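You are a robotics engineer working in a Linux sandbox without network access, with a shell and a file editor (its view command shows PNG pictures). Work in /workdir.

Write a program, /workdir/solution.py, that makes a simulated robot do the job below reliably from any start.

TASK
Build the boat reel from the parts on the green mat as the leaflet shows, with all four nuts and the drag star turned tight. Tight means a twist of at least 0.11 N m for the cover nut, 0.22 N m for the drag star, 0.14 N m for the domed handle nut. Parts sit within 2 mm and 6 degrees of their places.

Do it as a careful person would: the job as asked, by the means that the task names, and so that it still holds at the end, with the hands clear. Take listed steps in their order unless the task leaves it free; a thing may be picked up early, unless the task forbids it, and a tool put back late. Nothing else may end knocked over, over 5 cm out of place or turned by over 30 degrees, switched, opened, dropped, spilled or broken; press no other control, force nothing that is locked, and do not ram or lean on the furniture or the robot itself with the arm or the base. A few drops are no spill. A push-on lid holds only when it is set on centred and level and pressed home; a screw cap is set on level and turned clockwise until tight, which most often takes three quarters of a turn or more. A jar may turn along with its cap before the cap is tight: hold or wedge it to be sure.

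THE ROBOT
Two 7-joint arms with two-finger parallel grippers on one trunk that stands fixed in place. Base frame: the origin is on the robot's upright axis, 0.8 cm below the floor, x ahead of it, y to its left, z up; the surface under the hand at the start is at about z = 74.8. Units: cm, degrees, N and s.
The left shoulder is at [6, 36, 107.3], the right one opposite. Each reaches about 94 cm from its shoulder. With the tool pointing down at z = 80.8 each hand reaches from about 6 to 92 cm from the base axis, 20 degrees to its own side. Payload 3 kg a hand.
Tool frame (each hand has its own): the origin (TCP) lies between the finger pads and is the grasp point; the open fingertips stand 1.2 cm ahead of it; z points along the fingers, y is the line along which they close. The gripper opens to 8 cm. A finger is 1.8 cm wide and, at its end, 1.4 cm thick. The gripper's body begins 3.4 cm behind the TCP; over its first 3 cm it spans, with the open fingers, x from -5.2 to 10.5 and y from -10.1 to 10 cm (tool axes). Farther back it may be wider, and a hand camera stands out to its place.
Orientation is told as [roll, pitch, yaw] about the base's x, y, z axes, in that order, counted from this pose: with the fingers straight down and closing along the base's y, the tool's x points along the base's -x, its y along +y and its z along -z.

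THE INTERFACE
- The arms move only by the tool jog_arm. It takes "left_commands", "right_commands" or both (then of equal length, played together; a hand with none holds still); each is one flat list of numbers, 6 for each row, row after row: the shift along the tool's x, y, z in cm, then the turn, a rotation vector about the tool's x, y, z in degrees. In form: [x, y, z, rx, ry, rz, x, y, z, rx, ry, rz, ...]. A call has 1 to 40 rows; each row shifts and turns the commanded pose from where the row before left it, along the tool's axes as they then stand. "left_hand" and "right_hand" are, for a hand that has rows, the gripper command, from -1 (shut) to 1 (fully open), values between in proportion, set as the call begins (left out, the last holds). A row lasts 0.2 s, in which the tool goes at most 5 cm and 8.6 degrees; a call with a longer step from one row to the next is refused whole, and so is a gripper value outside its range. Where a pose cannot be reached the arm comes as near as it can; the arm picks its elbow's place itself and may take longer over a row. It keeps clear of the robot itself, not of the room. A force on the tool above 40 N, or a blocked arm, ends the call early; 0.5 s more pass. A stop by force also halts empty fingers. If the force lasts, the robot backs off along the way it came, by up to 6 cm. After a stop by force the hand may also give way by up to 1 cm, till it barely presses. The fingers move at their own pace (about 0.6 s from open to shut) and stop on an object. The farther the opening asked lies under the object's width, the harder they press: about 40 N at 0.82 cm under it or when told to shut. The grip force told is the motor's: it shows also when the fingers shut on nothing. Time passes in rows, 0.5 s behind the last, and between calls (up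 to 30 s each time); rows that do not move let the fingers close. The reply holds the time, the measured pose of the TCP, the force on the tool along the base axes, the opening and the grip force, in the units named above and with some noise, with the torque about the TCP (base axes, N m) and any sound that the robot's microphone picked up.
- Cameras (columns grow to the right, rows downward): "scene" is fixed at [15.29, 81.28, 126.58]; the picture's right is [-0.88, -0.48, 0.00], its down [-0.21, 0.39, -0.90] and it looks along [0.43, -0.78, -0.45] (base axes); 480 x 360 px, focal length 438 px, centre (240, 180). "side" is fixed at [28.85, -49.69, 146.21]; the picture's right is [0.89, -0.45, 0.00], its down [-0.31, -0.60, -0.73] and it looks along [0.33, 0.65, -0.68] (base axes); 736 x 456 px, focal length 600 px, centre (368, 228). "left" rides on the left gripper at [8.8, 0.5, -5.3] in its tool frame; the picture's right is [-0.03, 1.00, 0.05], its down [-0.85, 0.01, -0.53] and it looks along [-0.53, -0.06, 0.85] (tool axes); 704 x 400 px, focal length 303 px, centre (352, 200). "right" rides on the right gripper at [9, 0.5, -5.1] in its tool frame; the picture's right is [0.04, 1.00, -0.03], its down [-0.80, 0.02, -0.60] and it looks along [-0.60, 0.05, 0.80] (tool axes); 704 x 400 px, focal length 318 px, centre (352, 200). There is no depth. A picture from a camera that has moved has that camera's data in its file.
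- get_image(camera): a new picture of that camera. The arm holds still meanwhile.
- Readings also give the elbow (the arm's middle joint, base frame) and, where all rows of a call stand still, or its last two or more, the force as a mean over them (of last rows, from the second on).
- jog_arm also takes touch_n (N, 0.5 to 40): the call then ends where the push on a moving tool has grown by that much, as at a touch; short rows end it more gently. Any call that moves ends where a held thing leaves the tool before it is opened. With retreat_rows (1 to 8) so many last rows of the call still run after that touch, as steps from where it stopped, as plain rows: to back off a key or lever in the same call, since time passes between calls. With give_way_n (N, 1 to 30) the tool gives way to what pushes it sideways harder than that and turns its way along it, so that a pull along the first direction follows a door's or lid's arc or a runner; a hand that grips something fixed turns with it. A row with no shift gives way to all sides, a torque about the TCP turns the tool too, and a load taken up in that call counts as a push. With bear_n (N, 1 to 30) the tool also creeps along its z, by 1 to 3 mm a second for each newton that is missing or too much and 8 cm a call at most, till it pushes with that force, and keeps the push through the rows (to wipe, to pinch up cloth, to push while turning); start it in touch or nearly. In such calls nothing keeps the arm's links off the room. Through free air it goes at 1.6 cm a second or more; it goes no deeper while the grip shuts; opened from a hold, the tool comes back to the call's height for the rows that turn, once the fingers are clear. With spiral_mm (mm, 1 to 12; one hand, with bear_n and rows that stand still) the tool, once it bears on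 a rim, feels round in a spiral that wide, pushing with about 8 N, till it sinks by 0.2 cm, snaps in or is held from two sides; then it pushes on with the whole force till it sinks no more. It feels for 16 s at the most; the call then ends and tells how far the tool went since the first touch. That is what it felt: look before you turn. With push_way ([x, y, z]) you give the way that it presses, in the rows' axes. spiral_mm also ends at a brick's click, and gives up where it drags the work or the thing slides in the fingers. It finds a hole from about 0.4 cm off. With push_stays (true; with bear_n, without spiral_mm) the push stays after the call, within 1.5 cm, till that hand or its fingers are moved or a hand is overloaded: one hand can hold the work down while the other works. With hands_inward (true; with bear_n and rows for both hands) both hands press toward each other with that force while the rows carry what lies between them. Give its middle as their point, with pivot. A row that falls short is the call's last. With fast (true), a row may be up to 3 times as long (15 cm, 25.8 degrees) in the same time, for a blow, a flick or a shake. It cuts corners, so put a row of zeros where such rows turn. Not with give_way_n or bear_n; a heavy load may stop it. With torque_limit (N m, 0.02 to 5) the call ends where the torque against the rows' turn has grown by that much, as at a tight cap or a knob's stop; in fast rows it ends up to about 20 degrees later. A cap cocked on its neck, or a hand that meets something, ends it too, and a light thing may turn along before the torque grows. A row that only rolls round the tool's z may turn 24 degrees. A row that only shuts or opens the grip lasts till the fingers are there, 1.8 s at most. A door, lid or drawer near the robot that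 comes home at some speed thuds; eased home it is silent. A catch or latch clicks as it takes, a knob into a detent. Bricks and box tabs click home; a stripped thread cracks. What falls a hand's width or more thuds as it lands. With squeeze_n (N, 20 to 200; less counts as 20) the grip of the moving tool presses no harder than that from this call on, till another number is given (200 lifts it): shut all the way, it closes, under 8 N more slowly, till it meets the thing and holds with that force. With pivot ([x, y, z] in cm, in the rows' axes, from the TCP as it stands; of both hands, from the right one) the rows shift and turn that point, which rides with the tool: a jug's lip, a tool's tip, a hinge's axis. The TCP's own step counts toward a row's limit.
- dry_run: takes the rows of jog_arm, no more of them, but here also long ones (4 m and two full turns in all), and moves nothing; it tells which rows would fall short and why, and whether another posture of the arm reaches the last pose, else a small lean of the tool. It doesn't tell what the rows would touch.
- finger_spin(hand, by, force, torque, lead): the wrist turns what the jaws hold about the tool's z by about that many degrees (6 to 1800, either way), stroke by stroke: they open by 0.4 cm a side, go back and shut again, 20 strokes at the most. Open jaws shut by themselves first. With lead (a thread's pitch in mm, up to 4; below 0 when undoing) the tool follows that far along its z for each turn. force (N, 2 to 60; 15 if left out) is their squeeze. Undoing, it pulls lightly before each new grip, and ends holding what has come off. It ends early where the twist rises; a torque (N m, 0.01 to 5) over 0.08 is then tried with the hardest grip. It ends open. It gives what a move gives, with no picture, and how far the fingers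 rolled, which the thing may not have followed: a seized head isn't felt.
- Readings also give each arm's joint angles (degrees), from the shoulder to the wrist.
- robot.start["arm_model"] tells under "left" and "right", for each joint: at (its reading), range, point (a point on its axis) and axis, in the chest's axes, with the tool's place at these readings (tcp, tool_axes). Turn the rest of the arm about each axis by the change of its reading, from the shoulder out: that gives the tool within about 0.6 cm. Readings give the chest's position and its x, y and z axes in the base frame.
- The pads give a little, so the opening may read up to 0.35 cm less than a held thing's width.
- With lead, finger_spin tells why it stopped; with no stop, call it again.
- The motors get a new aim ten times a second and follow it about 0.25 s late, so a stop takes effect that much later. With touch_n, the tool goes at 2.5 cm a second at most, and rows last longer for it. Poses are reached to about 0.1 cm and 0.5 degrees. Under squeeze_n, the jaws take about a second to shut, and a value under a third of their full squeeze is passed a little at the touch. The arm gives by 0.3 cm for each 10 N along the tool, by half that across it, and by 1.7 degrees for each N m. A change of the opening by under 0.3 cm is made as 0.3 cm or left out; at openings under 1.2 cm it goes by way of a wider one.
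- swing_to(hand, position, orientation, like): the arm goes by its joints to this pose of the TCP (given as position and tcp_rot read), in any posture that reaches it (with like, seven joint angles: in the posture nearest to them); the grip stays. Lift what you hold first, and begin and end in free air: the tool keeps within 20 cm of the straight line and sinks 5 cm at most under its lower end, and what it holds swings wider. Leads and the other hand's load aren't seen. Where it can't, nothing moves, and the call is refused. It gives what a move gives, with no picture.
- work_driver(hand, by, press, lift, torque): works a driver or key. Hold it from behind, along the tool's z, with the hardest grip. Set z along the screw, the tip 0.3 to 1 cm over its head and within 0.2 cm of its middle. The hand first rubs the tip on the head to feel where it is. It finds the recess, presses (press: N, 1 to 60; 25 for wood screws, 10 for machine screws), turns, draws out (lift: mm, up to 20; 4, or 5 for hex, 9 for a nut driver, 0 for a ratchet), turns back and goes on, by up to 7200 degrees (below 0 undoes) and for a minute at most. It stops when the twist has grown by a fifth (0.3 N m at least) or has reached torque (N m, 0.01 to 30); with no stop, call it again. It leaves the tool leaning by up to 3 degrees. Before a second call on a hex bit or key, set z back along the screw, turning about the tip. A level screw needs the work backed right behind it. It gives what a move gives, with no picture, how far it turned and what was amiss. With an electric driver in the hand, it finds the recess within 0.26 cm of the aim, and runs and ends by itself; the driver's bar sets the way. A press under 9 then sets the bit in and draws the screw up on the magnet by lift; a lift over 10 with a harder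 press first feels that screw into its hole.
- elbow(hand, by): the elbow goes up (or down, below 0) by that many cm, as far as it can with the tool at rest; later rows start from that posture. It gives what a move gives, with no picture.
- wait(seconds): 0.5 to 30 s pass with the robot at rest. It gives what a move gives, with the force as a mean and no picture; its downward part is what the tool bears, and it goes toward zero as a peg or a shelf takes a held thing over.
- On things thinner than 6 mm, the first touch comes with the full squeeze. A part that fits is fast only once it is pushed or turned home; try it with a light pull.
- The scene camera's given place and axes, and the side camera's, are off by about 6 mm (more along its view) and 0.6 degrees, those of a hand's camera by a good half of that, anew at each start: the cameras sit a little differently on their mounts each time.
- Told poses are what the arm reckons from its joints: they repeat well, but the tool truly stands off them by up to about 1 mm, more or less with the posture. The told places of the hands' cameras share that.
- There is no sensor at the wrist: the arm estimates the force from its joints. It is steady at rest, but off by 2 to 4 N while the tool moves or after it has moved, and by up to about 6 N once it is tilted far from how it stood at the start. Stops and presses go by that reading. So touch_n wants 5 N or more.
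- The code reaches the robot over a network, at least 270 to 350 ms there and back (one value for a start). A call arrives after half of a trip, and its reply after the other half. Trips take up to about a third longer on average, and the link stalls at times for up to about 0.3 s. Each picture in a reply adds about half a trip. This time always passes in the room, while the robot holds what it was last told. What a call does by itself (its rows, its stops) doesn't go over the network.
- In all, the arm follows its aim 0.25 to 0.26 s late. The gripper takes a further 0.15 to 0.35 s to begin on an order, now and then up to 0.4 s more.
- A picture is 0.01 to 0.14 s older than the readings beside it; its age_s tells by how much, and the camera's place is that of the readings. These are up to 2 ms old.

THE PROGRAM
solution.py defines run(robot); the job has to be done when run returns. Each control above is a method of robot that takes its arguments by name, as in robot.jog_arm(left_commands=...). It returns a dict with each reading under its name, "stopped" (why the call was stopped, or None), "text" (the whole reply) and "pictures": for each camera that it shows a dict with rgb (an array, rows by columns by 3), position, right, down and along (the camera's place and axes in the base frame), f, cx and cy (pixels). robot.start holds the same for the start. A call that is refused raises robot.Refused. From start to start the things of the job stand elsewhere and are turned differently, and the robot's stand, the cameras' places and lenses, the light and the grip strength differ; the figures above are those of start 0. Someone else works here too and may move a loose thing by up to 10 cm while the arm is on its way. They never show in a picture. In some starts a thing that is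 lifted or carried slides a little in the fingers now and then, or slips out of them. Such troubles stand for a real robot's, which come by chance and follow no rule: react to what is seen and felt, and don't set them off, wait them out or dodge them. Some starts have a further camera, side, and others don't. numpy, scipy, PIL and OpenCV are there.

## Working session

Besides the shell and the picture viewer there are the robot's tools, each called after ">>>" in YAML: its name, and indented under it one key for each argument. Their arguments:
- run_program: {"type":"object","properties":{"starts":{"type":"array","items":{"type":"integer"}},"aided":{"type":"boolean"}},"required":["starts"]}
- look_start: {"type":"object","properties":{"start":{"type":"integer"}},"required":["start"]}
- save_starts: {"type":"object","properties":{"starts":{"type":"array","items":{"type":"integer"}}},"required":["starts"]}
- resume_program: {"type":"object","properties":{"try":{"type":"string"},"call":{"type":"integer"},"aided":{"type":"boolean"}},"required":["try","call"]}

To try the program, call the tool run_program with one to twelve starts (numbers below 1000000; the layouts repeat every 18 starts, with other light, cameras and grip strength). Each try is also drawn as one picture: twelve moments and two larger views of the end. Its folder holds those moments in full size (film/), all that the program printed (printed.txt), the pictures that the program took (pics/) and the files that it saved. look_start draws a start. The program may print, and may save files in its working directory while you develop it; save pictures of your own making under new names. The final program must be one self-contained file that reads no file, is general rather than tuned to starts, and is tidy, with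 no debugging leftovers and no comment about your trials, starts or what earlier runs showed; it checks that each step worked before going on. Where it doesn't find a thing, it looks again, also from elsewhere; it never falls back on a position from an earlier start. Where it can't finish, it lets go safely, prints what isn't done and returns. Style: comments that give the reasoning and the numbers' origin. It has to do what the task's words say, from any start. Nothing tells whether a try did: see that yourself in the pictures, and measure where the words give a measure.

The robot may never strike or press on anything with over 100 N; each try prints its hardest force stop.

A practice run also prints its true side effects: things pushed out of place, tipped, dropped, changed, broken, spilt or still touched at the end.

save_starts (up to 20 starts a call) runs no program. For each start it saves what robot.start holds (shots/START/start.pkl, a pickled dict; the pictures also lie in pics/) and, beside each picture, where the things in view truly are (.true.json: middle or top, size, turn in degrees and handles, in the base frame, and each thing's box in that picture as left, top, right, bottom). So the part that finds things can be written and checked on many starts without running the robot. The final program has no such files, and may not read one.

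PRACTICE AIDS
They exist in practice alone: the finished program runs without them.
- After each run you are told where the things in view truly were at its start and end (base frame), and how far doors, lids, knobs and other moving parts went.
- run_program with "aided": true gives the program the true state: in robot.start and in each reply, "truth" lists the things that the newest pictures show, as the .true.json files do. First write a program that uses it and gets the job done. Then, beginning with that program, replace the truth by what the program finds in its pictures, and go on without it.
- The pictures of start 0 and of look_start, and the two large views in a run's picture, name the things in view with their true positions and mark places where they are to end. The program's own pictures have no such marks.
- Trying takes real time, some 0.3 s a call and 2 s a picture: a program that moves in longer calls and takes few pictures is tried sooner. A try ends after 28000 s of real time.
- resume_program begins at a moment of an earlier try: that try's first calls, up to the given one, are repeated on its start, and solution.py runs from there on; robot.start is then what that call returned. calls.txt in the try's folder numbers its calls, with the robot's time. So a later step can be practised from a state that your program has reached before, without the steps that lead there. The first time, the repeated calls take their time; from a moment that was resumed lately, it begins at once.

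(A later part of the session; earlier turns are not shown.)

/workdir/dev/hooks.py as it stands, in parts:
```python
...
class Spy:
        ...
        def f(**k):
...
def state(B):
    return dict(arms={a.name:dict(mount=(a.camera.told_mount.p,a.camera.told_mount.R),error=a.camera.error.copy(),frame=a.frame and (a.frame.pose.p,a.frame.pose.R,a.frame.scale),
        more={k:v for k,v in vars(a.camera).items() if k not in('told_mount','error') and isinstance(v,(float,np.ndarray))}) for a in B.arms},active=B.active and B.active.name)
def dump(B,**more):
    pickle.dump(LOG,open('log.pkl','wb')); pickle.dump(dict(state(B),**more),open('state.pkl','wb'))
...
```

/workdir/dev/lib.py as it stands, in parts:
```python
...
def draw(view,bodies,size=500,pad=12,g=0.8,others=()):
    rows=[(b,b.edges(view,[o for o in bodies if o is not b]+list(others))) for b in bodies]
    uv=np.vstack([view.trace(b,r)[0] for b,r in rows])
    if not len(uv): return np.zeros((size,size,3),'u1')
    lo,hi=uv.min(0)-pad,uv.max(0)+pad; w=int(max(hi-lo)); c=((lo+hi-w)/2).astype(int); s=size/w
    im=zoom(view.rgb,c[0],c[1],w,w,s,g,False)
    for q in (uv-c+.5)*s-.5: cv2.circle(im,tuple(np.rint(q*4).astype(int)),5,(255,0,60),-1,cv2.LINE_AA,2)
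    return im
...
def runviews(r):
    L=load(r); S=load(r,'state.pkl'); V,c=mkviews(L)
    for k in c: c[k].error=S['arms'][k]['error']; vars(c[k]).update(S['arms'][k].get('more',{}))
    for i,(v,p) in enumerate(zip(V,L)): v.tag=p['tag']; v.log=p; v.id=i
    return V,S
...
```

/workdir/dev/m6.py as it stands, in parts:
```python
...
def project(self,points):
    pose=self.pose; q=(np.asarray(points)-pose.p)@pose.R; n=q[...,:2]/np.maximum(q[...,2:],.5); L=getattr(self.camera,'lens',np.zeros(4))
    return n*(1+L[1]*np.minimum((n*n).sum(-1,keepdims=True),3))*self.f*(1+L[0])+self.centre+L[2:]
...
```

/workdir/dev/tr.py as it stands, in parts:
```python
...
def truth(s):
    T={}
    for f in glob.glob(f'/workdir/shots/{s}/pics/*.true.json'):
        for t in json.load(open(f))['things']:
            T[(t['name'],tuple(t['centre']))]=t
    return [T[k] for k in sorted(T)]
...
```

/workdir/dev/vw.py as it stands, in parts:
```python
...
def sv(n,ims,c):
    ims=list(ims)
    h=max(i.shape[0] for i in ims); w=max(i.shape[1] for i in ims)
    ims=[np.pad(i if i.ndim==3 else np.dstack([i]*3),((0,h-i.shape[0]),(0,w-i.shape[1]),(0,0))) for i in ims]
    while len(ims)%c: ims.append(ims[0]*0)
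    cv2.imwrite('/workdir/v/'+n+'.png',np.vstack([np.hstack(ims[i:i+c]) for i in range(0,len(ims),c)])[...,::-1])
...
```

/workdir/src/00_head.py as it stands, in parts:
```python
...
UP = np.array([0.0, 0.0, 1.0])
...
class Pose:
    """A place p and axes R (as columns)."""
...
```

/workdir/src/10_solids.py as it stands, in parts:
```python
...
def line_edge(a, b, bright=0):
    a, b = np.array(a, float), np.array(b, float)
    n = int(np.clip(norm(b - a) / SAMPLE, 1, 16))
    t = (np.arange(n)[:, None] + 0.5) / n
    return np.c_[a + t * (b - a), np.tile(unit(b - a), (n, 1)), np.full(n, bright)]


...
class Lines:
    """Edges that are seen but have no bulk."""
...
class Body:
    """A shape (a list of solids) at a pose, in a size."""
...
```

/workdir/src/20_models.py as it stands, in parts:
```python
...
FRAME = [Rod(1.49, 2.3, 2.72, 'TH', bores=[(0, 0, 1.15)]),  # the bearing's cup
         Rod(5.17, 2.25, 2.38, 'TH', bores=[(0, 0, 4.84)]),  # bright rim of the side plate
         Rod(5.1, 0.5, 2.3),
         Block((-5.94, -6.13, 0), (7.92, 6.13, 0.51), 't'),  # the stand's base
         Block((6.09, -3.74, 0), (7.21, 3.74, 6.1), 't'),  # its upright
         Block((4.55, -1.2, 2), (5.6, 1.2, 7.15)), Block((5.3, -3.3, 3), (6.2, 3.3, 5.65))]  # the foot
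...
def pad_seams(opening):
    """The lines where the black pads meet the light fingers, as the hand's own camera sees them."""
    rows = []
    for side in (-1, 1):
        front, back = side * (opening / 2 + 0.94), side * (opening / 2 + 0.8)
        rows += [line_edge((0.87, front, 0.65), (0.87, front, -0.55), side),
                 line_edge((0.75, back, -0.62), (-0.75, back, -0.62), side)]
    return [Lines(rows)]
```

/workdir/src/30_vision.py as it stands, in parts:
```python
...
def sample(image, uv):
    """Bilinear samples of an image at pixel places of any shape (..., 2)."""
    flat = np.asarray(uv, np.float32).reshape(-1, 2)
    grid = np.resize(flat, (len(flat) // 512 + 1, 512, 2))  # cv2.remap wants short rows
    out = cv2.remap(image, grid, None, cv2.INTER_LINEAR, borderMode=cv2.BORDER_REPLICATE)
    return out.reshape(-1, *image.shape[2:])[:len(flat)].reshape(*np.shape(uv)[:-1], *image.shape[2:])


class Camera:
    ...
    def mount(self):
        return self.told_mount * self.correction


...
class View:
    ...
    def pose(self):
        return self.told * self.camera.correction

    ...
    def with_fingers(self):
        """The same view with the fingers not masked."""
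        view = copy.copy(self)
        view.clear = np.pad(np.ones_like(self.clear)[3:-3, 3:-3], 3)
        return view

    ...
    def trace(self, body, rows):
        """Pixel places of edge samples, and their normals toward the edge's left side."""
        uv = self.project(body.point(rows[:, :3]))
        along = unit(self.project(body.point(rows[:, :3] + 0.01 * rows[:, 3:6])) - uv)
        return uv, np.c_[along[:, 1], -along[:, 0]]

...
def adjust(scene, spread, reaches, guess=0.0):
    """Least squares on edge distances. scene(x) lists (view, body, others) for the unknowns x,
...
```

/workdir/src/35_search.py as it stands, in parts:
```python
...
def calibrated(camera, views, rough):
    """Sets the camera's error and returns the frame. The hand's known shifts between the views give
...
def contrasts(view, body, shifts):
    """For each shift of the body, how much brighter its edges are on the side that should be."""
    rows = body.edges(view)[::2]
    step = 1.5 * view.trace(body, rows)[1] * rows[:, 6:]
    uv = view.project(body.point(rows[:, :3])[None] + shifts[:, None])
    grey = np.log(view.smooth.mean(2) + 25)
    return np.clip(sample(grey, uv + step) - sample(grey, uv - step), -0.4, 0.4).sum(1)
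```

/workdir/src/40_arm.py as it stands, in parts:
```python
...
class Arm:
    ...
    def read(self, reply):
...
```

>>> run_program:
  starts: [18,19,20,21,22,23,24,25,26]
  aided: true

```text
start 18: the program ran to its end; ended at 94 s after 50 calls; force stops 0; side effects: none; picture: runs/016_start18/film.png
truly, at the start (base frame, cm): red sealed bearing middle [80.1, 13.3, 75.3], turned 154.0 degrees; boat reel spool middle [66.8, 32.7, 78.5], turned -80.0 degrees; gear bridge middle [41.9, 32.4, 78.5], turned 74.0 degrees; pinion gear middle [47.6, 15.3, 75.6], turned 95.0 degrees; dark ratchet wheel middle [77.2, -10.2, 77.0], turned -80.0 degrees; brass drive gear middle [46.5, 20.3, 75.3], turned 69.0 degrees; carbon drag disc middle [69.3, -11.6, 76.9], turned -80.0 degrees; pressure plate middle [58.5, -4.1, 75.3], turned -13.0 degrees; gear cover middle [63.9, 43.8, 76.7], turned -6.0 degrees; white spacer sleeve middle [76.7, 19.1, 75.7], turned -49.0 degrees; twin grip handle middle [57.0, 28.3, 76.3], turned 164.0 degrees; cover nut middle [46.9, -5.4, 75.4], turned -128.0 degrees; cover nut middle [55.2, 2.7, 75.4], turned 72.0 degrees; cover nut middle [53.8, 20.4, 75.4], turned 71.0 degrees; drag star middle [46.3, 8.8, 75.3], turned 173.0 degrees; domed handle nut middle [52.2, -14.0, 75.6], turned -11.0 degrees
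truly, at the end (base frame, cm): red sealed bearing middle [80.1, 13.3, 75.3], turned 154.0 degrees; boat reel spool middle [66.8, 32.7, 78.5], turned -80.0 degrees; gear bridge middle [41.9, 32.4, 78.5], turned 74.0 degrees; pinion gear middle [47.6, 15.3, 75.6], turned 95.0 degrees; dark ratchet wheel middle [77.2, -10.2, 77.0], turned -80.0 degrees; brass drive gear middle [46.5, 20.3, 75.3], turned 69.0 degrees; carbon drag disc middle [69.3, -11.6, 76.9], turned -80.0 degrees; pressure plate middle [58.5, -4.1, 75.3], turned -13.0 degrees; gear cover middle [63.9, 43.8, 76.7], turned -6.0 degrees; white spacer sleeve middle [76.7, 19.1, 75.7], turned -49.0 degrees; twin grip handle middle [57.0, 28.3, 76.3], turned 164.0 degrees; cover nut middle [46.9, -5.4, 75.4], turned -128.0 degrees; cover nut middle [55.2, 2.7, 75.4], turned 72.0 degrees; cover nut middle [53.8, 20.4, 75.4], turned 71.0 degrees; drag star middle [46.3, 8.8, 75.3], turned 173.0 degrees; domed handle nut middle [52.2, -14.0, 75.6], turned -11.0 degrees
left [-0.03 -0.12  0.29 -0.11  0.05  0.23] [63.78 14.14 74.91] 10.74 1.0020 0.79
right [-0.2   0.18  0.19  0.15 -0.02  0.06] [63.41 14.12 75.22] 10.81 1.0017 0.81
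true 74.81428571428572 64 [50] 20

start 19: the program ran to its end; ended at 108 s after 50 calls; force stops 0; side effects: none; picture: runs/016_start19/film.png
truly, at the start (base frame, cm): red sealed bearing middle [78.5, 18.9, 75.3], turned 116.0 degrees; boat reel spool middle [80.5, -5.8, 78.5], turned -59.0 degrees; gear bridge middle [50.1, 27.3, 78.4], turned -68.0 degrees; pinion gear middle [52.4, 8.1, 75.5], turned -88.0 degrees; dark ratchet wheel middle [86.2, -12.6, 76.9], turned -59.0 degrees; brass drive gear middle [46.7, 7.0, 75.3], turned -118.0 degrees; carbon drag disc middle [79.6, -16.6, 76.8], turned -59.0 degrees; pressure plate middle [64.9, -21.1, 75.3], turned 151.0 degrees; gear cover middle [67.3, 37.6, 76.6], turned 83.0 degrees; white spacer sleeve middle [80.3, 10.6, 75.6], turned -106.0 degrees; twin grip handle middle [67.4, 21.8, 76.3], turned 52.0 degrees; cover nut middle [65.1, -13.2, 75.4], turned 112.0 degrees; cover nut middle [59.2, -1.5, 75.4], turned 28.0 degrees; cover nut middle [66.7, -5.0, 75.4], turned 174.0 degrees; drag star middle [55.0, 3.0, 75.3], turned -78.0 degrees; domed handle nut middle [72.8, 1.3, 75.5], turned -76.0 degrees
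truly, at the end (base frame, cm): red sealed bearing middle [78.5, 18.9, 75.3], turned 116.0 degrees; boat reel spool middle [80.5, -5.8, 78.5], turned -59.0 degrees; gear bridge middle [50.1, 27.3, 78.4], turned -68.0 degrees; pinion gear middle [52.4, 8.1, 75.5], turned -88.0 degrees; dark ratchet wheel middle [86.2, -12.6, 76.9], turned -59.0 degrees; brass drive gear middle [46.7, 7.0, 75.3], turned -118.0 degrees; carbon drag disc middle [79.6, -16.6, 76.8], turned -59.0 degrees; pressure plate middle [64.9, -21.1, 75.3], turned 151.0 degrees; gear cover middle [67.3, 37.6, 76.6], turned 83.0 degrees; white spacer sleeve middle [80.3, 10.6, 75.6], turned -106.0 degrees; twin grip handle middle [67.4, 21.8, 76.3], turned 52.0 degrees; cover nut middle [65.1, -13.2, 75.4], turned 112.0 degrees; cover nut middle [59.2, -1.5, 75.4], turned 28.0 degrees; cover nut middle [66.7, -5.0, 75.4], turned 174.0 degrees; drag star middle [55.0, 3.0, 75.3], turned -78.0 degrees; domed handle nut middle [72.8, 1.3, 75.5], turned -76.0 degrees
left [-0.43  0.43  0.11  0.12  0.13 -0.21] [70.25  8.35 74.87] 10.43 0.9604 0.75
right [-0.32  0.34 -0.16 -0.17 -0.3   0.13] [70.19  8.32 74.89] 10.39 0.9613 0.76
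true 74.8 70 [50] 20

start 20: the program ran to its end; ended at 93 s after 50 calls; force stops 0; side effects: none; picture: runs/016_start20/film.png
truly, at the start (base frame, cm): red sealed bearing middle [44.6, -9.0, 74.2], turned -155.0 degrees; boat reel spool middle [70.8, -9.1, 77.5], turned -90.0 degrees; gear bridge middle [42.8, 28.5, 77.3], turned -26.0 degrees; pinion gear middle [52.8, 24.6, 74.5], turned 57.0 degrees; dark ratchet wheel middle [72.2, -18.1, 75.9], turned 87.0 degrees; brass drive gear middle [52.2, 15.1, 74.2], turned -148.0 degrees; carbon drag disc middle [64.3, -18.0, 75.8], turned 101.0 degrees; pressure plate middle [51.0, 14.7, 75.1], turned 112.0 degrees; gear cover middle [66.2, 25.4, 75.6], turned 173.0 degrees; white spacer sleeve middle [75.0, -26.8, 74.6], turned -176.0 degrees; twin grip handle middle [50.4, 6.8, 75.2], turned -158.0 degrees; cover nut middle [41.7, 16.8, 74.3], turned 2.0 degrees; cover nut middle [48.8, 1.4, 74.3], turned -70.0 degrees; cover nut middle [76.5, 7.1, 74.3], turned 97.0 degrees; drag star middle [50.7, -11.1, 74.2], turned 65.0 degrees; domed handle nut middle [49.0, -18.3, 74.4], turned -74.0 degrees
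truly, at the end (base frame, cm): red sealed bearing middle [44.6, -9.0, 74.2], turned -155.0 degrees; boat reel spool middle [70.8, -9.1, 77.5], turned -90.0 degrees; gear bridge middle [42.8, 28.5, 77.3], turned -26.0 degrees; pinion gear middle [52.8, 24.6, 74.5], turned 57.0 degrees; dark ratchet wheel middle [72.2, -18.1, 75.9], turned 87.0 degrees; brass drive gear middle [52.2, 15.1, 74.2], turned -148.0 degrees; carbon drag disc middle [64.3, -18.0, 75.8], turned 101.0 degrees; pressure plate middle [51.0, 14.7, 75.1], turned 112.0 degrees; gear cover middle [66.2, 25.4, 75.6], turned 173.0 degrees; white spacer sleeve middle [75.0, -26.8, 74.6], turned -176.0 degrees; twin grip handle middle [50.4, 6.8, 75.2], turned -158.0 degrees; cover nut middle [41.7, 16.8, 74.3], turned 2.0 degrees; cover nut middle [48.8, 1.4, 74.3], turned -70.0 degrees; cover nut middle [76.5, 7.1, 74.3], turned 97.0 degrees; drag star middle [50.7, -11.1, 74.2], turned 65.0 degrees; domed handle nut middle [49.0, -18.3, 74.4], turned -74.0 degrees
left [-0.08 -0.02 -0.11  0.41  0.18  0.53] [63.18  6.35 73.85] 6.05 0.9853 0.79
right [0.13 0.3  0.23 0.23 0.12 0.31] [63.25  6.29 73.75] 6.01 0.9859 0.79
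true 73.7 65 [50] 20

start 21: the program ran to its end; ended at 90 s after 50 calls; force stops 0; side effects: none; picture: runs/016_start21/film.png
truly, at the start (base frame, cm): red sealed bearing middle [58.9, 17.6, 73.6], turned 10.0 degrees; boat reel spool middle [54.8, 5.2, 76.6], turned 123.0 degrees; gear bridge middle [46.4, 19.9, 76.7], turned 51.0 degrees; pinion gear middle [59.4, 12.5, 73.8], turned -115.0 degrees; dark ratchet wheel middle [67.7, -29.0, 75.2], turned -88.0 degrees; brass drive gear middle [41.4, -19.1, 73.6], turned -164.0 degrees; carbon drag disc middle [60.0, -29.3, 75.1], turned -88.0 degrees; pressure plate middle [67.7, 7.3, 73.5], turned -116.0 degrees; gear cover middle [68.6, 17.0, 74.9], turned -106.0 degrees; white spacer sleeve middle [52.4, -9.6, 73.9], turned -73.0 degrees; twin grip handle middle [45.4, -6.3, 74.5], turned -113.0 degrees; cover nut middle [47.5, -16.5, 73.7], turned -67.0 degrees; cover nut middle [51.5, -24.8, 73.7], turned -65.0 degrees; cover nut middle [51.5, -3.1, 73.7], turned 62.0 degrees; drag star middle [70.4, -10.2, 73.6], turned -68.0 degrees; domed handle nut middle [46.7, -26.4, 73.8], turned 10.0 degrees
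truly, at the end (base frame, cm): red sealed bearing middle [58.9, 17.6, 73.6], turned 10.0 degrees; boat reel spool middle [54.8, 5.2, 76.6], turned 123.0 degrees; gear bridge middle [46.4, 19.9, 76.7], turned 51.0 degrees; pinion gear middle [59.4, 12.5, 73.8], turned -115.0 degrees; dark ratchet wheel middle [67.7, -29.0, 75.2], turned -88.0 degrees; brass drive gear middle [41.4, -19.1, 73.6], turned -164.0 degrees; carbon drag disc middle [60.0, -29.3, 75.1], turned -88.0 degrees; pressure plate middle [67.7, 7.3, 73.5], turned -116.0 degrees; gear cover middle [68.6, 17.0, 74.9], turned -106.0 degrees; white spacer sleeve middle [52.4, -9.6, 73.9], turned -73.0 degrees; twin grip handle middle [45.4, -6.3, 74.5], turned -113.0 degrees; cover nut middle [47.5, -16.5, 73.7], turned -67.0 degrees; cover nut middle [51.5, -24.8, 73.7], turned -65.0 degrees; cover nut middle [51.5, -3.1, 73.7], turned 62.0 degrees; drag star middle [70.4, -10.2, 73.6], turned -68.0 degrees; domed handle nut middle [46.7, -26.4, 73.8], turned 10.0 degrees
left [-0.19  0.24  0.28  0.2  -0.54 -0.27] [62.01 -1.55 73.17] -5.58 0.9784 0.80
right [-0.48 -0.02  0.16  0.11  0.14  0.05] [61.89 -1.64 73.11] -5.77 0.9799 0.78
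true 73.10000000000001 72 [50] 20

start 22: the program ran to its end; ended at 101 s after 50 calls; force stops 0; side effects: none; picture: runs/016_start22/film.png
truly, at the start (base frame, cm): red sealed bearing middle [75.6, 18.2, 73.6], turned -35.0 degrees; boat reel spool middle [74.3, 7.8, 76.8], turned -77.0 degrees; gear bridge middle [39.7, 40.1, 76.6], turned 67.0 degrees; pinion gear middle [53.2, 6.9, 73.9], turned -139.0 degrees; dark ratchet wheel middle [77.5, -0.3, 75.2], turned -79.0 degrees; brass drive gear middle [44.8, 25.2, 73.6], turned -78.0 degrees; carbon drag disc middle [70.3, -2.0, 75.1], turned 113.0 degrees; pressure plate middle [44.2, 17.1, 73.6], turned -40.0 degrees; gear cover middle [56.1, 40.5, 74.9], turned 93.0 degrees; white spacer sleeve middle [52.2, 24.9, 73.9], turned 104.0 degrees; twin grip handle middle [47.1, 3.4, 74.6], turned 2.0 degrees; cover nut middle [60.9, 7.4, 73.7], turned 147.0 degrees; cover nut middle [73.5, 24.9, 73.7], turned -91.0 degrees; cover nut middle [59.3, 29.0, 73.7], turned -78.0 degrees; drag star middle [52.2, 14.3, 73.6], turned -93.0 degrees; domed handle nut middle [55.5, -4.7, 73.8], turned 80.0 degrees
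truly, at the end (base frame, cm): red sealed bearing middle [75.6, 18.2, 73.6], turned -35.0 degrees; boat reel spool middle [74.3, 7.8, 76.8], turned -77.0 degrees; gear bridge middle [39.7, 40.1, 76.6], turned 67.0 degrees; pinion gear middle [53.2, 6.9, 73.9], turned -139.0 degrees; dark ratchet wheel middle [77.5, -0.3, 75.2], turned -79.0 degrees; brass drive gear middle [44.8, 25.2, 73.6], turned -78.0 degrees; carbon drag disc middle [70.3, -2.0, 75.1], turned 113.0 degrees; pressure plate middle [44.2, 17.1, 73.6], turned -40.0 degrees; gear cover middle [56.1, 40.5, 74.9], turned 93.0 degrees; white spacer sleeve middle [52.2, 24.9, 73.9], turned 104.0 degrees; twin grip handle middle [47.1, 3.4, 74.6], turned 2.0 degrees; cover nut middle [60.9, 7.4, 73.7], turned 147.0 degrees; cover nut middle [73.5, 24.9, 73.7], turned -91.0 degrees; cover nut middle [59.3, 29.0, 73.7], turned -78.0 degrees; drag star middle [52.2, 14.3, 73.6], turned -93.0 degrees; domed handle nut middle [55.5, -4.7, 73.8], turned 80.0 degrees
left [ 0.39 -0.07  0.56  0.22 -0.34 -0.25] [61.42 20.85 73.18] 11.32 0.9465 0.74
right [-0.34  0.23 -0.16 -0.25 -0.17 -0.06] [61.42 20.87 73.32] 11.31 0.9450 0.74
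true 73.10000000000001 68 [50] 20

start 23: the program ran to its end; ended at 86 s after 50 calls; force stops 0; side effects: none; picture: runs/016_start23/film.png
truly, at the start (base frame, cm): red sealed bearing middle [38.5, 11.7, 75.3], turned 36.0 degrees; boat reel spool middle [70.2, -6.1, 78.5], turned -88.0 degrees; gear bridge middle [37.1, 31.5, 78.4], turned -46.0 degrees; pinion gear middle [44.3, -19.3, 75.5], turned -47.0 degrees; dark ratchet wheel middle [71.9, -14.8, 76.9], turned -109.0 degrees; brass drive gear middle [37.9, -9.0, 75.3], turned 18.0 degrees; carbon drag disc middle [64.2, -15.0, 76.8], turned 101.0 degrees; pressure plate middle [48.3, -15.0, 75.2], turned 110.0 degrees; gear cover middle [55.2, 27.7, 76.6], turned -52.0 degrees; white spacer sleeve middle [46.7, 30.0, 75.6], turned -92.0 degrees; twin grip handle middle [51.0, 1.3, 76.2], turned -50.0 degrees; cover nut middle [35.8, 3.9, 75.4], turned 105.0 degrees; cover nut middle [76.0, -21.0, 75.4], turned 50.0 degrees; cover nut middle [65.8, 16.1, 75.4], turned 92.0 degrees; drag star middle [39.9, 2.7, 75.3], turned -161.0 degrees; domed handle nut middle [46.2, -6.0, 75.5], turned -40.0 degrees
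truly, at the end (base frame, cm): red sealed bearing middle [38.5, 11.7, 75.3], turned 36.0 degrees; boat reel spool middle [70.2, -6.1, 78.5], turned -88.0 degrees; gear bridge middle [37.1, 31.5, 78.4], turned -46.0 degrees; pinion gear middle [44.3, -19.3, 75.5], turned -47.0 degrees; dark ratchet wheel middle [71.9, -14.8, 76.9], turned -109.0 degrees; brass drive gear middle [37.9, -9.0, 75.3], turned 18.0 degrees; carbon drag disc middle [64.2, -15.0, 76.8], turned 101.0 degrees; pressure plate middle [48.3, -15.0, 75.2], turned 110.0 degrees; gear cover middle [55.2, 27.7, 76.6], turned -52.0 degrees; white spacer sleeve middle [46.7, 30.0, 75.6], turned -92.0 degrees; twin grip handle middle [51.0, 1.3, 76.2], turned -50.0 degrees; cover nut middle [35.8, 3.9, 75.4], turned 105.0 degrees; cover nut middle [76.0, -21.0, 75.4], turned 50.0 degrees; cover nut middle [65.8, 16.1, 75.4], turned 92.0 degrees; drag star middle [39.9, 2.7, 75.3], turned -161.0 degrees; domed handle nut middle [46.2, -6.0, 75.5], turned -40.0 degrees
left [-0.2   0.11  0.   -0.46 -0.68  0.06] [57.46 10.64 74.8 ] 3.72 0.9632 0.76
right [-0.33 -0.09 -0.4  -0.3  -0.26  0.16] [57.44 10.68 74.85] 3.87 0.9634 0.73
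true 74.8 82 [50] 20

start 24: the program ran to its end; ended at 105 s after 53 calls; force stops 0; side effects: none; picture: runs/016_start24/film.png
truly, at the start (base frame, cm): red sealed bearing middle [49.2, -18.8, 74.9], turned 112.0 degrees; boat reel spool middle [76.9, -29.0, 78.1], turned -120.0 degrees; gear bridge middle [60.9, 11.8, 78.0], turned -157.0 degrees; pinion gear middle [63.5, 0.1, 75.1], turned 121.0 degrees; dark ratchet wheel middle [73.5, -37.4, 76.5], turned -114.0 degrees; brass drive gear middle [56.2, -26.0, 74.9], turned 93.0 degrees; carbon drag disc middle [66.8, -33.3, 76.4], turned -134.0 degrees; pressure plate middle [55.6, -27.9, 75.6], turned -66.0 degrees; gear cover middle [86.0, 5.4, 76.2], turned 22.0 degrees; white spacer sleeve middle [47.8, -34.3, 75.2], turned -78.0 degrees; twin grip handle middle [59.8, -11.7, 75.8], turned -32.0 degrees; cover nut middle [68.4, -17.2, 75.0], turned 84.0 degrees; cover nut middle [81.8, -2.9, 75.0], turned -33.0 degrees; cover nut middle [62.4, -8.3, 75.0], turned -36.0 degrees; drag star middle [54.0, -2.4, 74.9], turned 107.0 degrees; domed handle nut middle [52.4, -33.4, 75.1], turned 170.0 degrees
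truly, at the end (base frame, cm): red sealed bearing middle [49.2, -18.8, 74.9], turned 112.0 degrees; boat reel spool middle [76.9, -29.0, 78.1], turned -120.0 degrees; gear bridge middle [60.9, 11.8, 78.0], turned -157.0 degrees; pinion gear middle [63.5, 0.1, 75.1], turned 121.0 degrees; dark ratchet wheel middle [73.5, -37.4, 76.5], turned -114.0 degrees; brass drive gear middle [56.2, -26.0, 74.9], turned 93.0 degrees; carbon drag disc middle [66.8, -33.3, 76.4], turned -134.0 degrees; pressure plate middle [55.6, -27.9, 75.6], turned -66.0 degrees; gear cover middle [86.0, 5.4, 76.2], turned 22.0 degrees; white spacer sleeve middle [47.8, -34.3, 75.2], turned -78.0 degrees; twin grip handle middle [59.8, -11.7, 75.8], turned -32.0 degrees; cover nut middle [68.4, -17.2, 75.0], turned 84.0 degrees; cover nut middle [81.8, -2.9, 75.0], turned -33.0 degrees; cover nut middle [62.4, -8.3, 75.0], turned -36.0 degrees; drag star middle [54.0, -2.4, 74.9], turned 107.0 degrees; domed handle nut middle [52.4, -33.4, 75.1], turned 170.0 degrees
left [-0.14 -0.09 -0.4   0.09 -0.32  0.13] [72.77 -9.5  74.43] -11.43 0.9776 0.78
right [-0.27  0.21 -0.41  0.28 -0.16 -0.15] [72.76 -9.41 74.41] -11.43 0.9780 0.78
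true 74.39999999999999 76 [53] 20

start 25: the program ran to its end; ended at 90 s after 50 calls; force stops 0; side effects: none; picture: runs/016_start25/film.png
truly, at the start (base frame, cm): red sealed bearing middle [54.7, 1.4, 73.6], turned -90.0 degrees; boat reel spool middle [67.7, -14.0, 76.8], turned -68.0 degrees; gear bridge middle [50.9, 24.0, 76.7], turned -26.0 degrees; pinion gear middle [47.2, 13.2, 73.9], turned -175.0 degrees; dark ratchet wheel middle [72.3, -21.8, 75.3], turned -55.0 degrees; brass drive gear middle [51.4, 9.8, 73.6], turned 165.0 degrees; carbon drag disc middle [65.0, -24.5, 75.2], turned 103.0 degrees; pressure plate middle [74.8, 10.7, 73.6], turned -147.0 degrees; gear cover middle [70.8, 30.6, 75.0], turned -141.0 degrees; white spacer sleeve middle [75.8, 14.9, 74.0], turned -165.0 degrees; twin grip handle middle [45.9, -21.3, 74.6], turned 102.0 degrees; cover nut middle [46.8, -1.9, 73.7], turned -47.0 degrees; cover nut middle [43.5, -6.0, 73.7], turned 112.0 degrees; cover nut middle [63.2, 16.9, 73.7], turned -119.0 degrees; drag star middle [56.6, 14.0, 73.6], turned -117.0 degrees; domed handle nut middle [78.9, -0.3, 73.9], turned 8.0 degrees
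truly, at the end (base frame, cm): red sealed bearing middle [54.7, 1.4, 73.6], turned -90.0 degrees; boat reel spool middle [67.7, -14.0, 76.8], turned -68.0 degrees; gear bridge middle [50.9, 24.0, 76.7], turned -26.0 degrees; pinion gear middle [47.2, 13.2, 73.9], turned -175.0 degrees; dark ratchet wheel middle [72.3, -21.8, 75.3], turned -55.0 degrees; brass drive gear middle [51.4, 9.8, 73.6], turned 165.0 degrees; carbon drag disc middle [65.0, -24.5, 75.2], turned 103.0 degrees; pressure plate middle [74.8, 10.7, 73.6], turned -147.0 degrees; gear cover middle [70.8, 30.6, 75.0], turned -141.0 degrees; white spacer sleeve middle [75.8, 14.9, 74.0], turned -165.0 degrees; twin grip handle middle [45.9, -21.3, 74.6], turned 102.0 degrees; cover nut middle [46.8, -1.9, 73.7], turned -47.0 degrees; cover nut middle [43.5, -6.0, 73.7], turned 112.0 degrees; cover nut middle [63.2, 16.9, 73.7], turned -119.0 degrees; drag star middle [56.6, 14.0, 73.6], turned -117.0 degrees; domed handle nut middle [78.9, -0.3, 73.9], turned 8.0 degrees
left [-0.09 -0.32 -0.38  0.11 -0.45  0.04] [65.33  2.22 73.23] -6.70 0.9637 0.78
right [-0.15  0.07 -0.95 -0.24  0.24  0.11] [65.27  2.07 73.17] -6.81 0.9655 0.74
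true 73.12857142857142 88 [50] 20

start 26: the program ran to its end; ended at 99 s after 50 calls; force stops 0; side effects: none; picture: runs/016_start26/film.png
truly, at the start (base frame, cm): red sealed bearing middle [48.4, 3.9, 74.0], turned -7.0 degrees; boat reel spool middle [81.7, -11.6, 77.3], turned -76.0 degrees; gear bridge middle [55.4, 33.9, 77.1], turned -67.0 degrees; pinion gear middle [58.8, -16.2, 74.2], turned 133.0 degrees; dark ratchet wheel middle [85.1, -20.1, 75.7], turned 86.0 degrees; brass drive gear middle [51.9, -13.6, 74.0], turned -133.0 degrees; carbon drag disc middle [77.6, -22.0, 75.6], turned -86.0 degrees; pressure plate middle [50.8, 15.4, 74.0], turned 155.0 degrees; gear cover middle [73.0, 25.6, 75.4], turned -129.0 degrees; white spacer sleeve middle [63.6, -8.3, 74.3], turned -74.0 degrees; twin grip handle middle [54.2, -3.6, 75.0], turned -54.0 degrees; cover nut middle [85.5, 2.4, 74.1], turned 131.0 degrees; cover nut middle [59.5, -22.9, 74.1], turned -3.0 degrees; cover nut middle [50.8, 18.0, 74.1], turned 108.0 degrees; drag star middle [84.3, 9.6, 74.0], turned -74.0 degrees; domed handle nut middle [55.7, 3.0, 74.2], turned 93.0 degrees
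truly, at the end (base frame, cm): red sealed bearing middle [48.4, 3.9, 74.0], turned -7.0 degrees; boat reel spool middle [81.7, -11.6, 77.3], turned -76.0 degrees; gear bridge middle [55.4, 33.9, 77.1], turned -67.0 degrees; pinion gear middle [58.8, -16.2, 74.2], turned 133.0 degrees; dark ratchet wheel middle [85.1, -20.1, 75.7], turned 86.0 degrees; brass drive gear middle [51.9, -13.6, 74.0], turned -133.0 degrees; carbon drag disc middle [77.6, -22.0, 75.6], turned -86.0 degrees; pressure plate middle [50.8, 15.4, 74.0], turned 155.0 degrees; gear cover middle [73.0, 25.6, 75.4], turned -129.0 degrees; white spacer sleeve middle [63.6, -8.3, 74.3], turned -74.0 degrees; twin grip handle middle [54.2, -3.6, 75.0], turned -54.0 degrees; cover nut middle [85.5, 2.4, 74.1], turned 131.0 degrees; cover nut middle [59.5, -22.9, 74.1], turned -3.0 degrees; cover nut middle [50.8, 18.0, 74.1], turned 108.0 degrees; drag star middle [84.3, 9.6, 74.0], turned -74.0 degrees; domed handle nut middle [55.7, 3.0, 74.2], turned 93.0 degrees
left [-0.36 -0.05 -0.82 -0.68 -0.18  0.18] [70.69  4.45 73.56] 5.41 0.9846 0.79
right [ 0.18 -0.06  0.61  0.29 -0.06  0.35] [70.64  4.48 73.51] 5.44 0.9845 0.77
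true 73.5 91 [50] 20
```

```bash
cd /workdir/dev && cat > t_cal.py <<'EOF'
from lib import *
ims=[]
for r,arm in (((16,18),'right'),((16,18),'left'),((16,22),'right')):
    V,S=runviews(r); W=[v for v in V if v.log['arm']==arm and 'calibrate' in v.log['by']]
    for v in (W[0],W[1],W[2],W[4]): ims.append(draw(v.with_fingers(),[Body(pad_seams(v.opening),v.tool)],size=330,pad=25)[70:270])
sv('a',ims,4)
EOF
python3 t_cal.py
```

```text
(no output)
```

View /workdir/v/a.png

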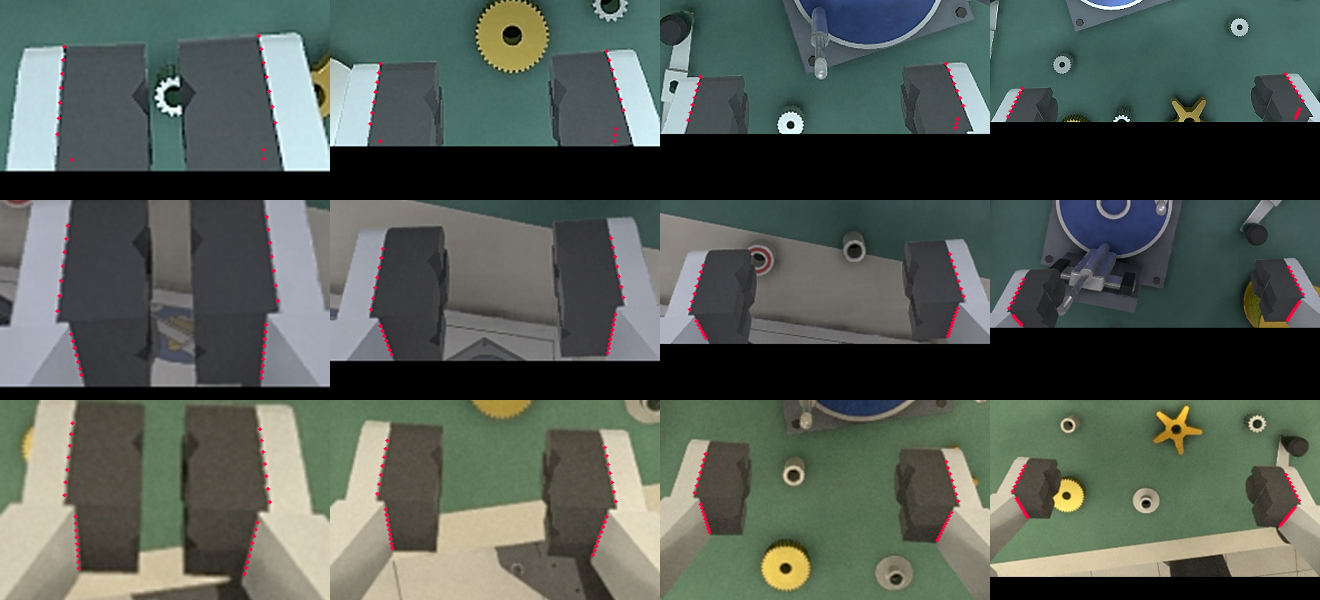

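```bash
cd /workdir/dev && cat > t_cal.py <<'EOF'
from lib import *
for s in range(18,27):
    V,S=runviews((16,s))
    for arm in ('left','right'):
        W=[v for v in V if v.log['arm']==arm and 'calibrate' in v.log['by']]
        def sc(x): return [(v.with_fingers(),Body([Lines([line_edge((.87,k*(v.opening/2+.1),1.2),(.87,k*(v.opening/2+1.2),1.2)) for k in(-1,1)])],v.tool*Pose((0,0,x[0]))),()) for v in W]
        x,C=adjust(sc,[.5],(8,4,2,1.5)); z=np.mean([t['foot_top_z'][0] for t in S['truth'] if 'nut' in t['name']])
        print(s,arm,'tip %.3f'%(1.2+x[0]),'dz %.2f'%(S['arms'][arm]['frame'][0][2]-z),'TCP px',W[0].project(W[0].tool.p).round(),'f %.0f'%W[0].f,W[0].camera.mount.p.round(2))
EOF
python3 t_cal.py
```

```text
18 left tip 0.959 dz 0.11 TCP px [341. 362.] f 315 [ 8.62  0.3  -4.36]
18 right tip 1.366 dz 0.42 TCP px [365. 383.] f 317 [ 8.36  0.04 -4.88]
19 left tip 0.922 dz 0.07 TCP px [357. 320.] f 269 [ 8.81 -0.41 -5.35]
19 right tip 0.924 dz 0.09 TCP px [357. 333.] f 290 [ 9.35 -0.16 -5.45]
20 left tip 0.926 dz 0.15 TCP px [332. 342.] f 316 [ 8.55 -0.22 -5.04]
20 right tip 0.928 dz 0.05 TCP px [350. 356.] f 291 [ 8.65  0.61 -5.02]
21 left tip 0.946 dz 0.07 TCP px [349. 362.] f 308 [ 8.45 -0.4  -4.66]
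21 right tip 0.914 dz 0.01 TCP px [349. 375.] f 301 [ 8.66 -0.31 -4.96]
22 left tip 0.950 dz 0.08 TCP px [361. 330.] f 265 [ 8.39  0.32 -4.26]
22 right tip 0.926 dz 0.22 TCP px [363. 308.] f 277 [ 8.64 -0.42 -4.92]
23 left tip 0.924 dz -0.00 TCP px [337. 317.] f 265 [ 8.99  0.47 -5.3 ]
23 right tip 0.939 dz 0.05 TCP px [366. 375.] f 300 [ 8.96 -0.45 -5.01]
24 left tip 0.928 dz 0.03 TCP px [352. 347.] f 275 [ 9.67 -0.37 -5.58]
24 right tip 0.935 dz 0.01 TCP px [367. 310.] f 274 [ 8.8  -0.69 -5.34]
25 left tip 0.943 dz 0.13 TCP px [349. 380.] f 332 [ 9.6  -0.04 -5.33]
25 right tip 0.934 dz 0.07 TCP px [369. 323.] f 280 [ 8.92 -0.24 -5.42]
26 left tip 0.931 dz 0.06 TCP px [358. 327.] f 286 [ 9.08  0.14 -5.51]
26 right tip 0.935 dz 0.01 TCP px [329. 361.] f 295 [ 8.52  0.15 -4.63]
```

```bash
cd /workdir && python3 - <<'EOF'
s=open('src/20_models.py').read()
s=s.replace('''    """The lines where the black pads meet the light fingers, as the hand's own camera sees them."""''','''    """The lines where the black pads meet the light fingers, and the fingers' ends, as the hand's
    own camera sees them."""''')
s=s.replace('''(-0.75, back, -0.62), side)]''','''(-0.75, back, -0.62), side),
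                 line_edge((0.87, side * (opening / 2 + 0.1), 0.93), (0.87, side * (opening / 2 + 1.25), 0.93))]''')
open('src/20_models.py','w').write(s)
s=open('src/35_search.py').read()
s=s.replace('''    grey = np.log(view.smooth.mean(2) + 25)
    return np.clip(sample(grey, uv + step) - sample(grey, uv - step), -0.4, 0.4).sum(1)''','''    image = np.log(view.smooth + 25)
    rise = sample(image, uv + step) - sample(image, uv - step)
    rise = np.where(rows[:, 6:], rise * rows[:, 6:], abs(rise)).mean(2)
    return (np.clip(rise, -0.4, 0.4) * sample(view.clear, uv)).sum(1)''')
s=s.replace("step = 1.5 * view.trace(body, rows)[1] * rows[:, 6:]","step = 1.5 * view.trace(body, rows)[1]")
s=s.replace('''how much brighter its edges are on the side that should be."""''','''how large a step in brightness, of the right sign, its edges have."""''')
open('src/35_search.py','w').write(s)
EOF
cd dev; cat > t_cal.py <<'EOF'
from lib import *
import pickle,glob,time
for r in [(16,s) for s in range(18,27)]+[(9,9),(9,13),(9,2),(9,6)]:
    V,S=runviews(r); o=[]; t=time.time()
    if 'truth' not in S:
        from tr import truth; S['truth']=truth(r[1])
    for arm in ('left','right'):
        W=[v for v in V if v.log['arm']==arm][1:6]; f=S['arms'][arm]['frame']
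        F=calibrated(W[0].camera,W,Body(FRAME,Pose(f[0]+[.5,-.4,.6],f[1]),.97)); z=np.mean([t['foot_top_z'][0] for t in S['truth'] if 'nut' in t['name']])
        o.append((F.pose.p-z*UP).round(2)); S['arms'][arm]['frame']=(F.pose.p,F.pose.R,F.scale); S['arms'][arm]['error']=W[0].camera.error
    print(r,o,o[0]-o[1],round(time.time()-t,1)); pickle.dump(S,open(f'/workdir/runs/{r[0]:03d}_start{r[1]}/state.pkl','wb'))
EOF
python3 t_cal.py; python3 -c "
from lib import *
V,S=runviews((16,24))
print([t for t in V[-1].log['truth']+V[7].log['truth'] if 'leaf' in t['name'] or 'board' in t['name']])
sv('a',[cv2.resize(v.rgb,None,fx=.62,fy=.62,interpolation=cv2.INTER_AREA) for v in V if 'look_down' == v.log['by'][-1]]+[cv2.resize(V[2].rgb,None,fx=.62,fy=.62)],3)"
```

```text
(16, 18) [array([63.79, 14.15,  0.11]), array([63.61, 14.11,  0.1 ])] [0.18 0.04 0.01] 2.1
(16, 19) [array([70.25,  8.34,  0.07]), array([70.2 ,  8.32,  0.09])] [ 0.05  0.02 -0.02] 2.2
(16, 20) [array([63.18,  6.35,  0.15]), array([63.25,  6.29,  0.05])] [-0.07  0.06  0.1 ] 2.1
(16, 21) [array([62.01, -1.54,  0.06]), array([61.89, -1.64,  0.  ])] [0.12 0.1  0.06] 2.0
(16, 22) [array([61.43, 20.85,  0.07]), array([61.42, 20.87,  0.21])] [ 0.01 -0.02 -0.14] 2.2
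(16, 23) [array([57.46, 10.64, -0.  ]), array([57.44, 10.68,  0.05])] [ 0.02 -0.04 -0.05] 1.9
(16, 24) [array([72.77, -9.5 ,  0.03]), array([72.76, -9.41,  0.01])] [ 0.01 -0.09  0.02] 2.1
(16, 25) [array([65.33,  2.23,  0.13]), array([65.26,  2.07,  0.07])] [0.07 0.16 0.06] 2.0
(16, 26) [array([70.69,  4.45,  0.06]), array([70.64,  4.48,  0.01])] [ 0.05 -0.03  0.05] 2.1
(9, 9) [array([ 62.09, -12.4 ,   0.13]), array([ 62.1 , -12.42,  -0.03])] [-0.01  0.02  0.16] 2.1
(9, 13) [array([74.23, 11.75,  0.05]), array([74.25, 11.94,  0.01])] [-0.02 -0.19  0.04] 2.1
(9, 2) [array([63.17,  6.28,  0.03]), array([63.18,  6.25, -0.01])] [-0.01  0.03  0.04] 2.2
(9, 6) [array([72.81, -9.37, -0.02]), array([72.76, -9.38,  0.01])] [ 0.05  0.01 -0.03] 2.2
[]
```

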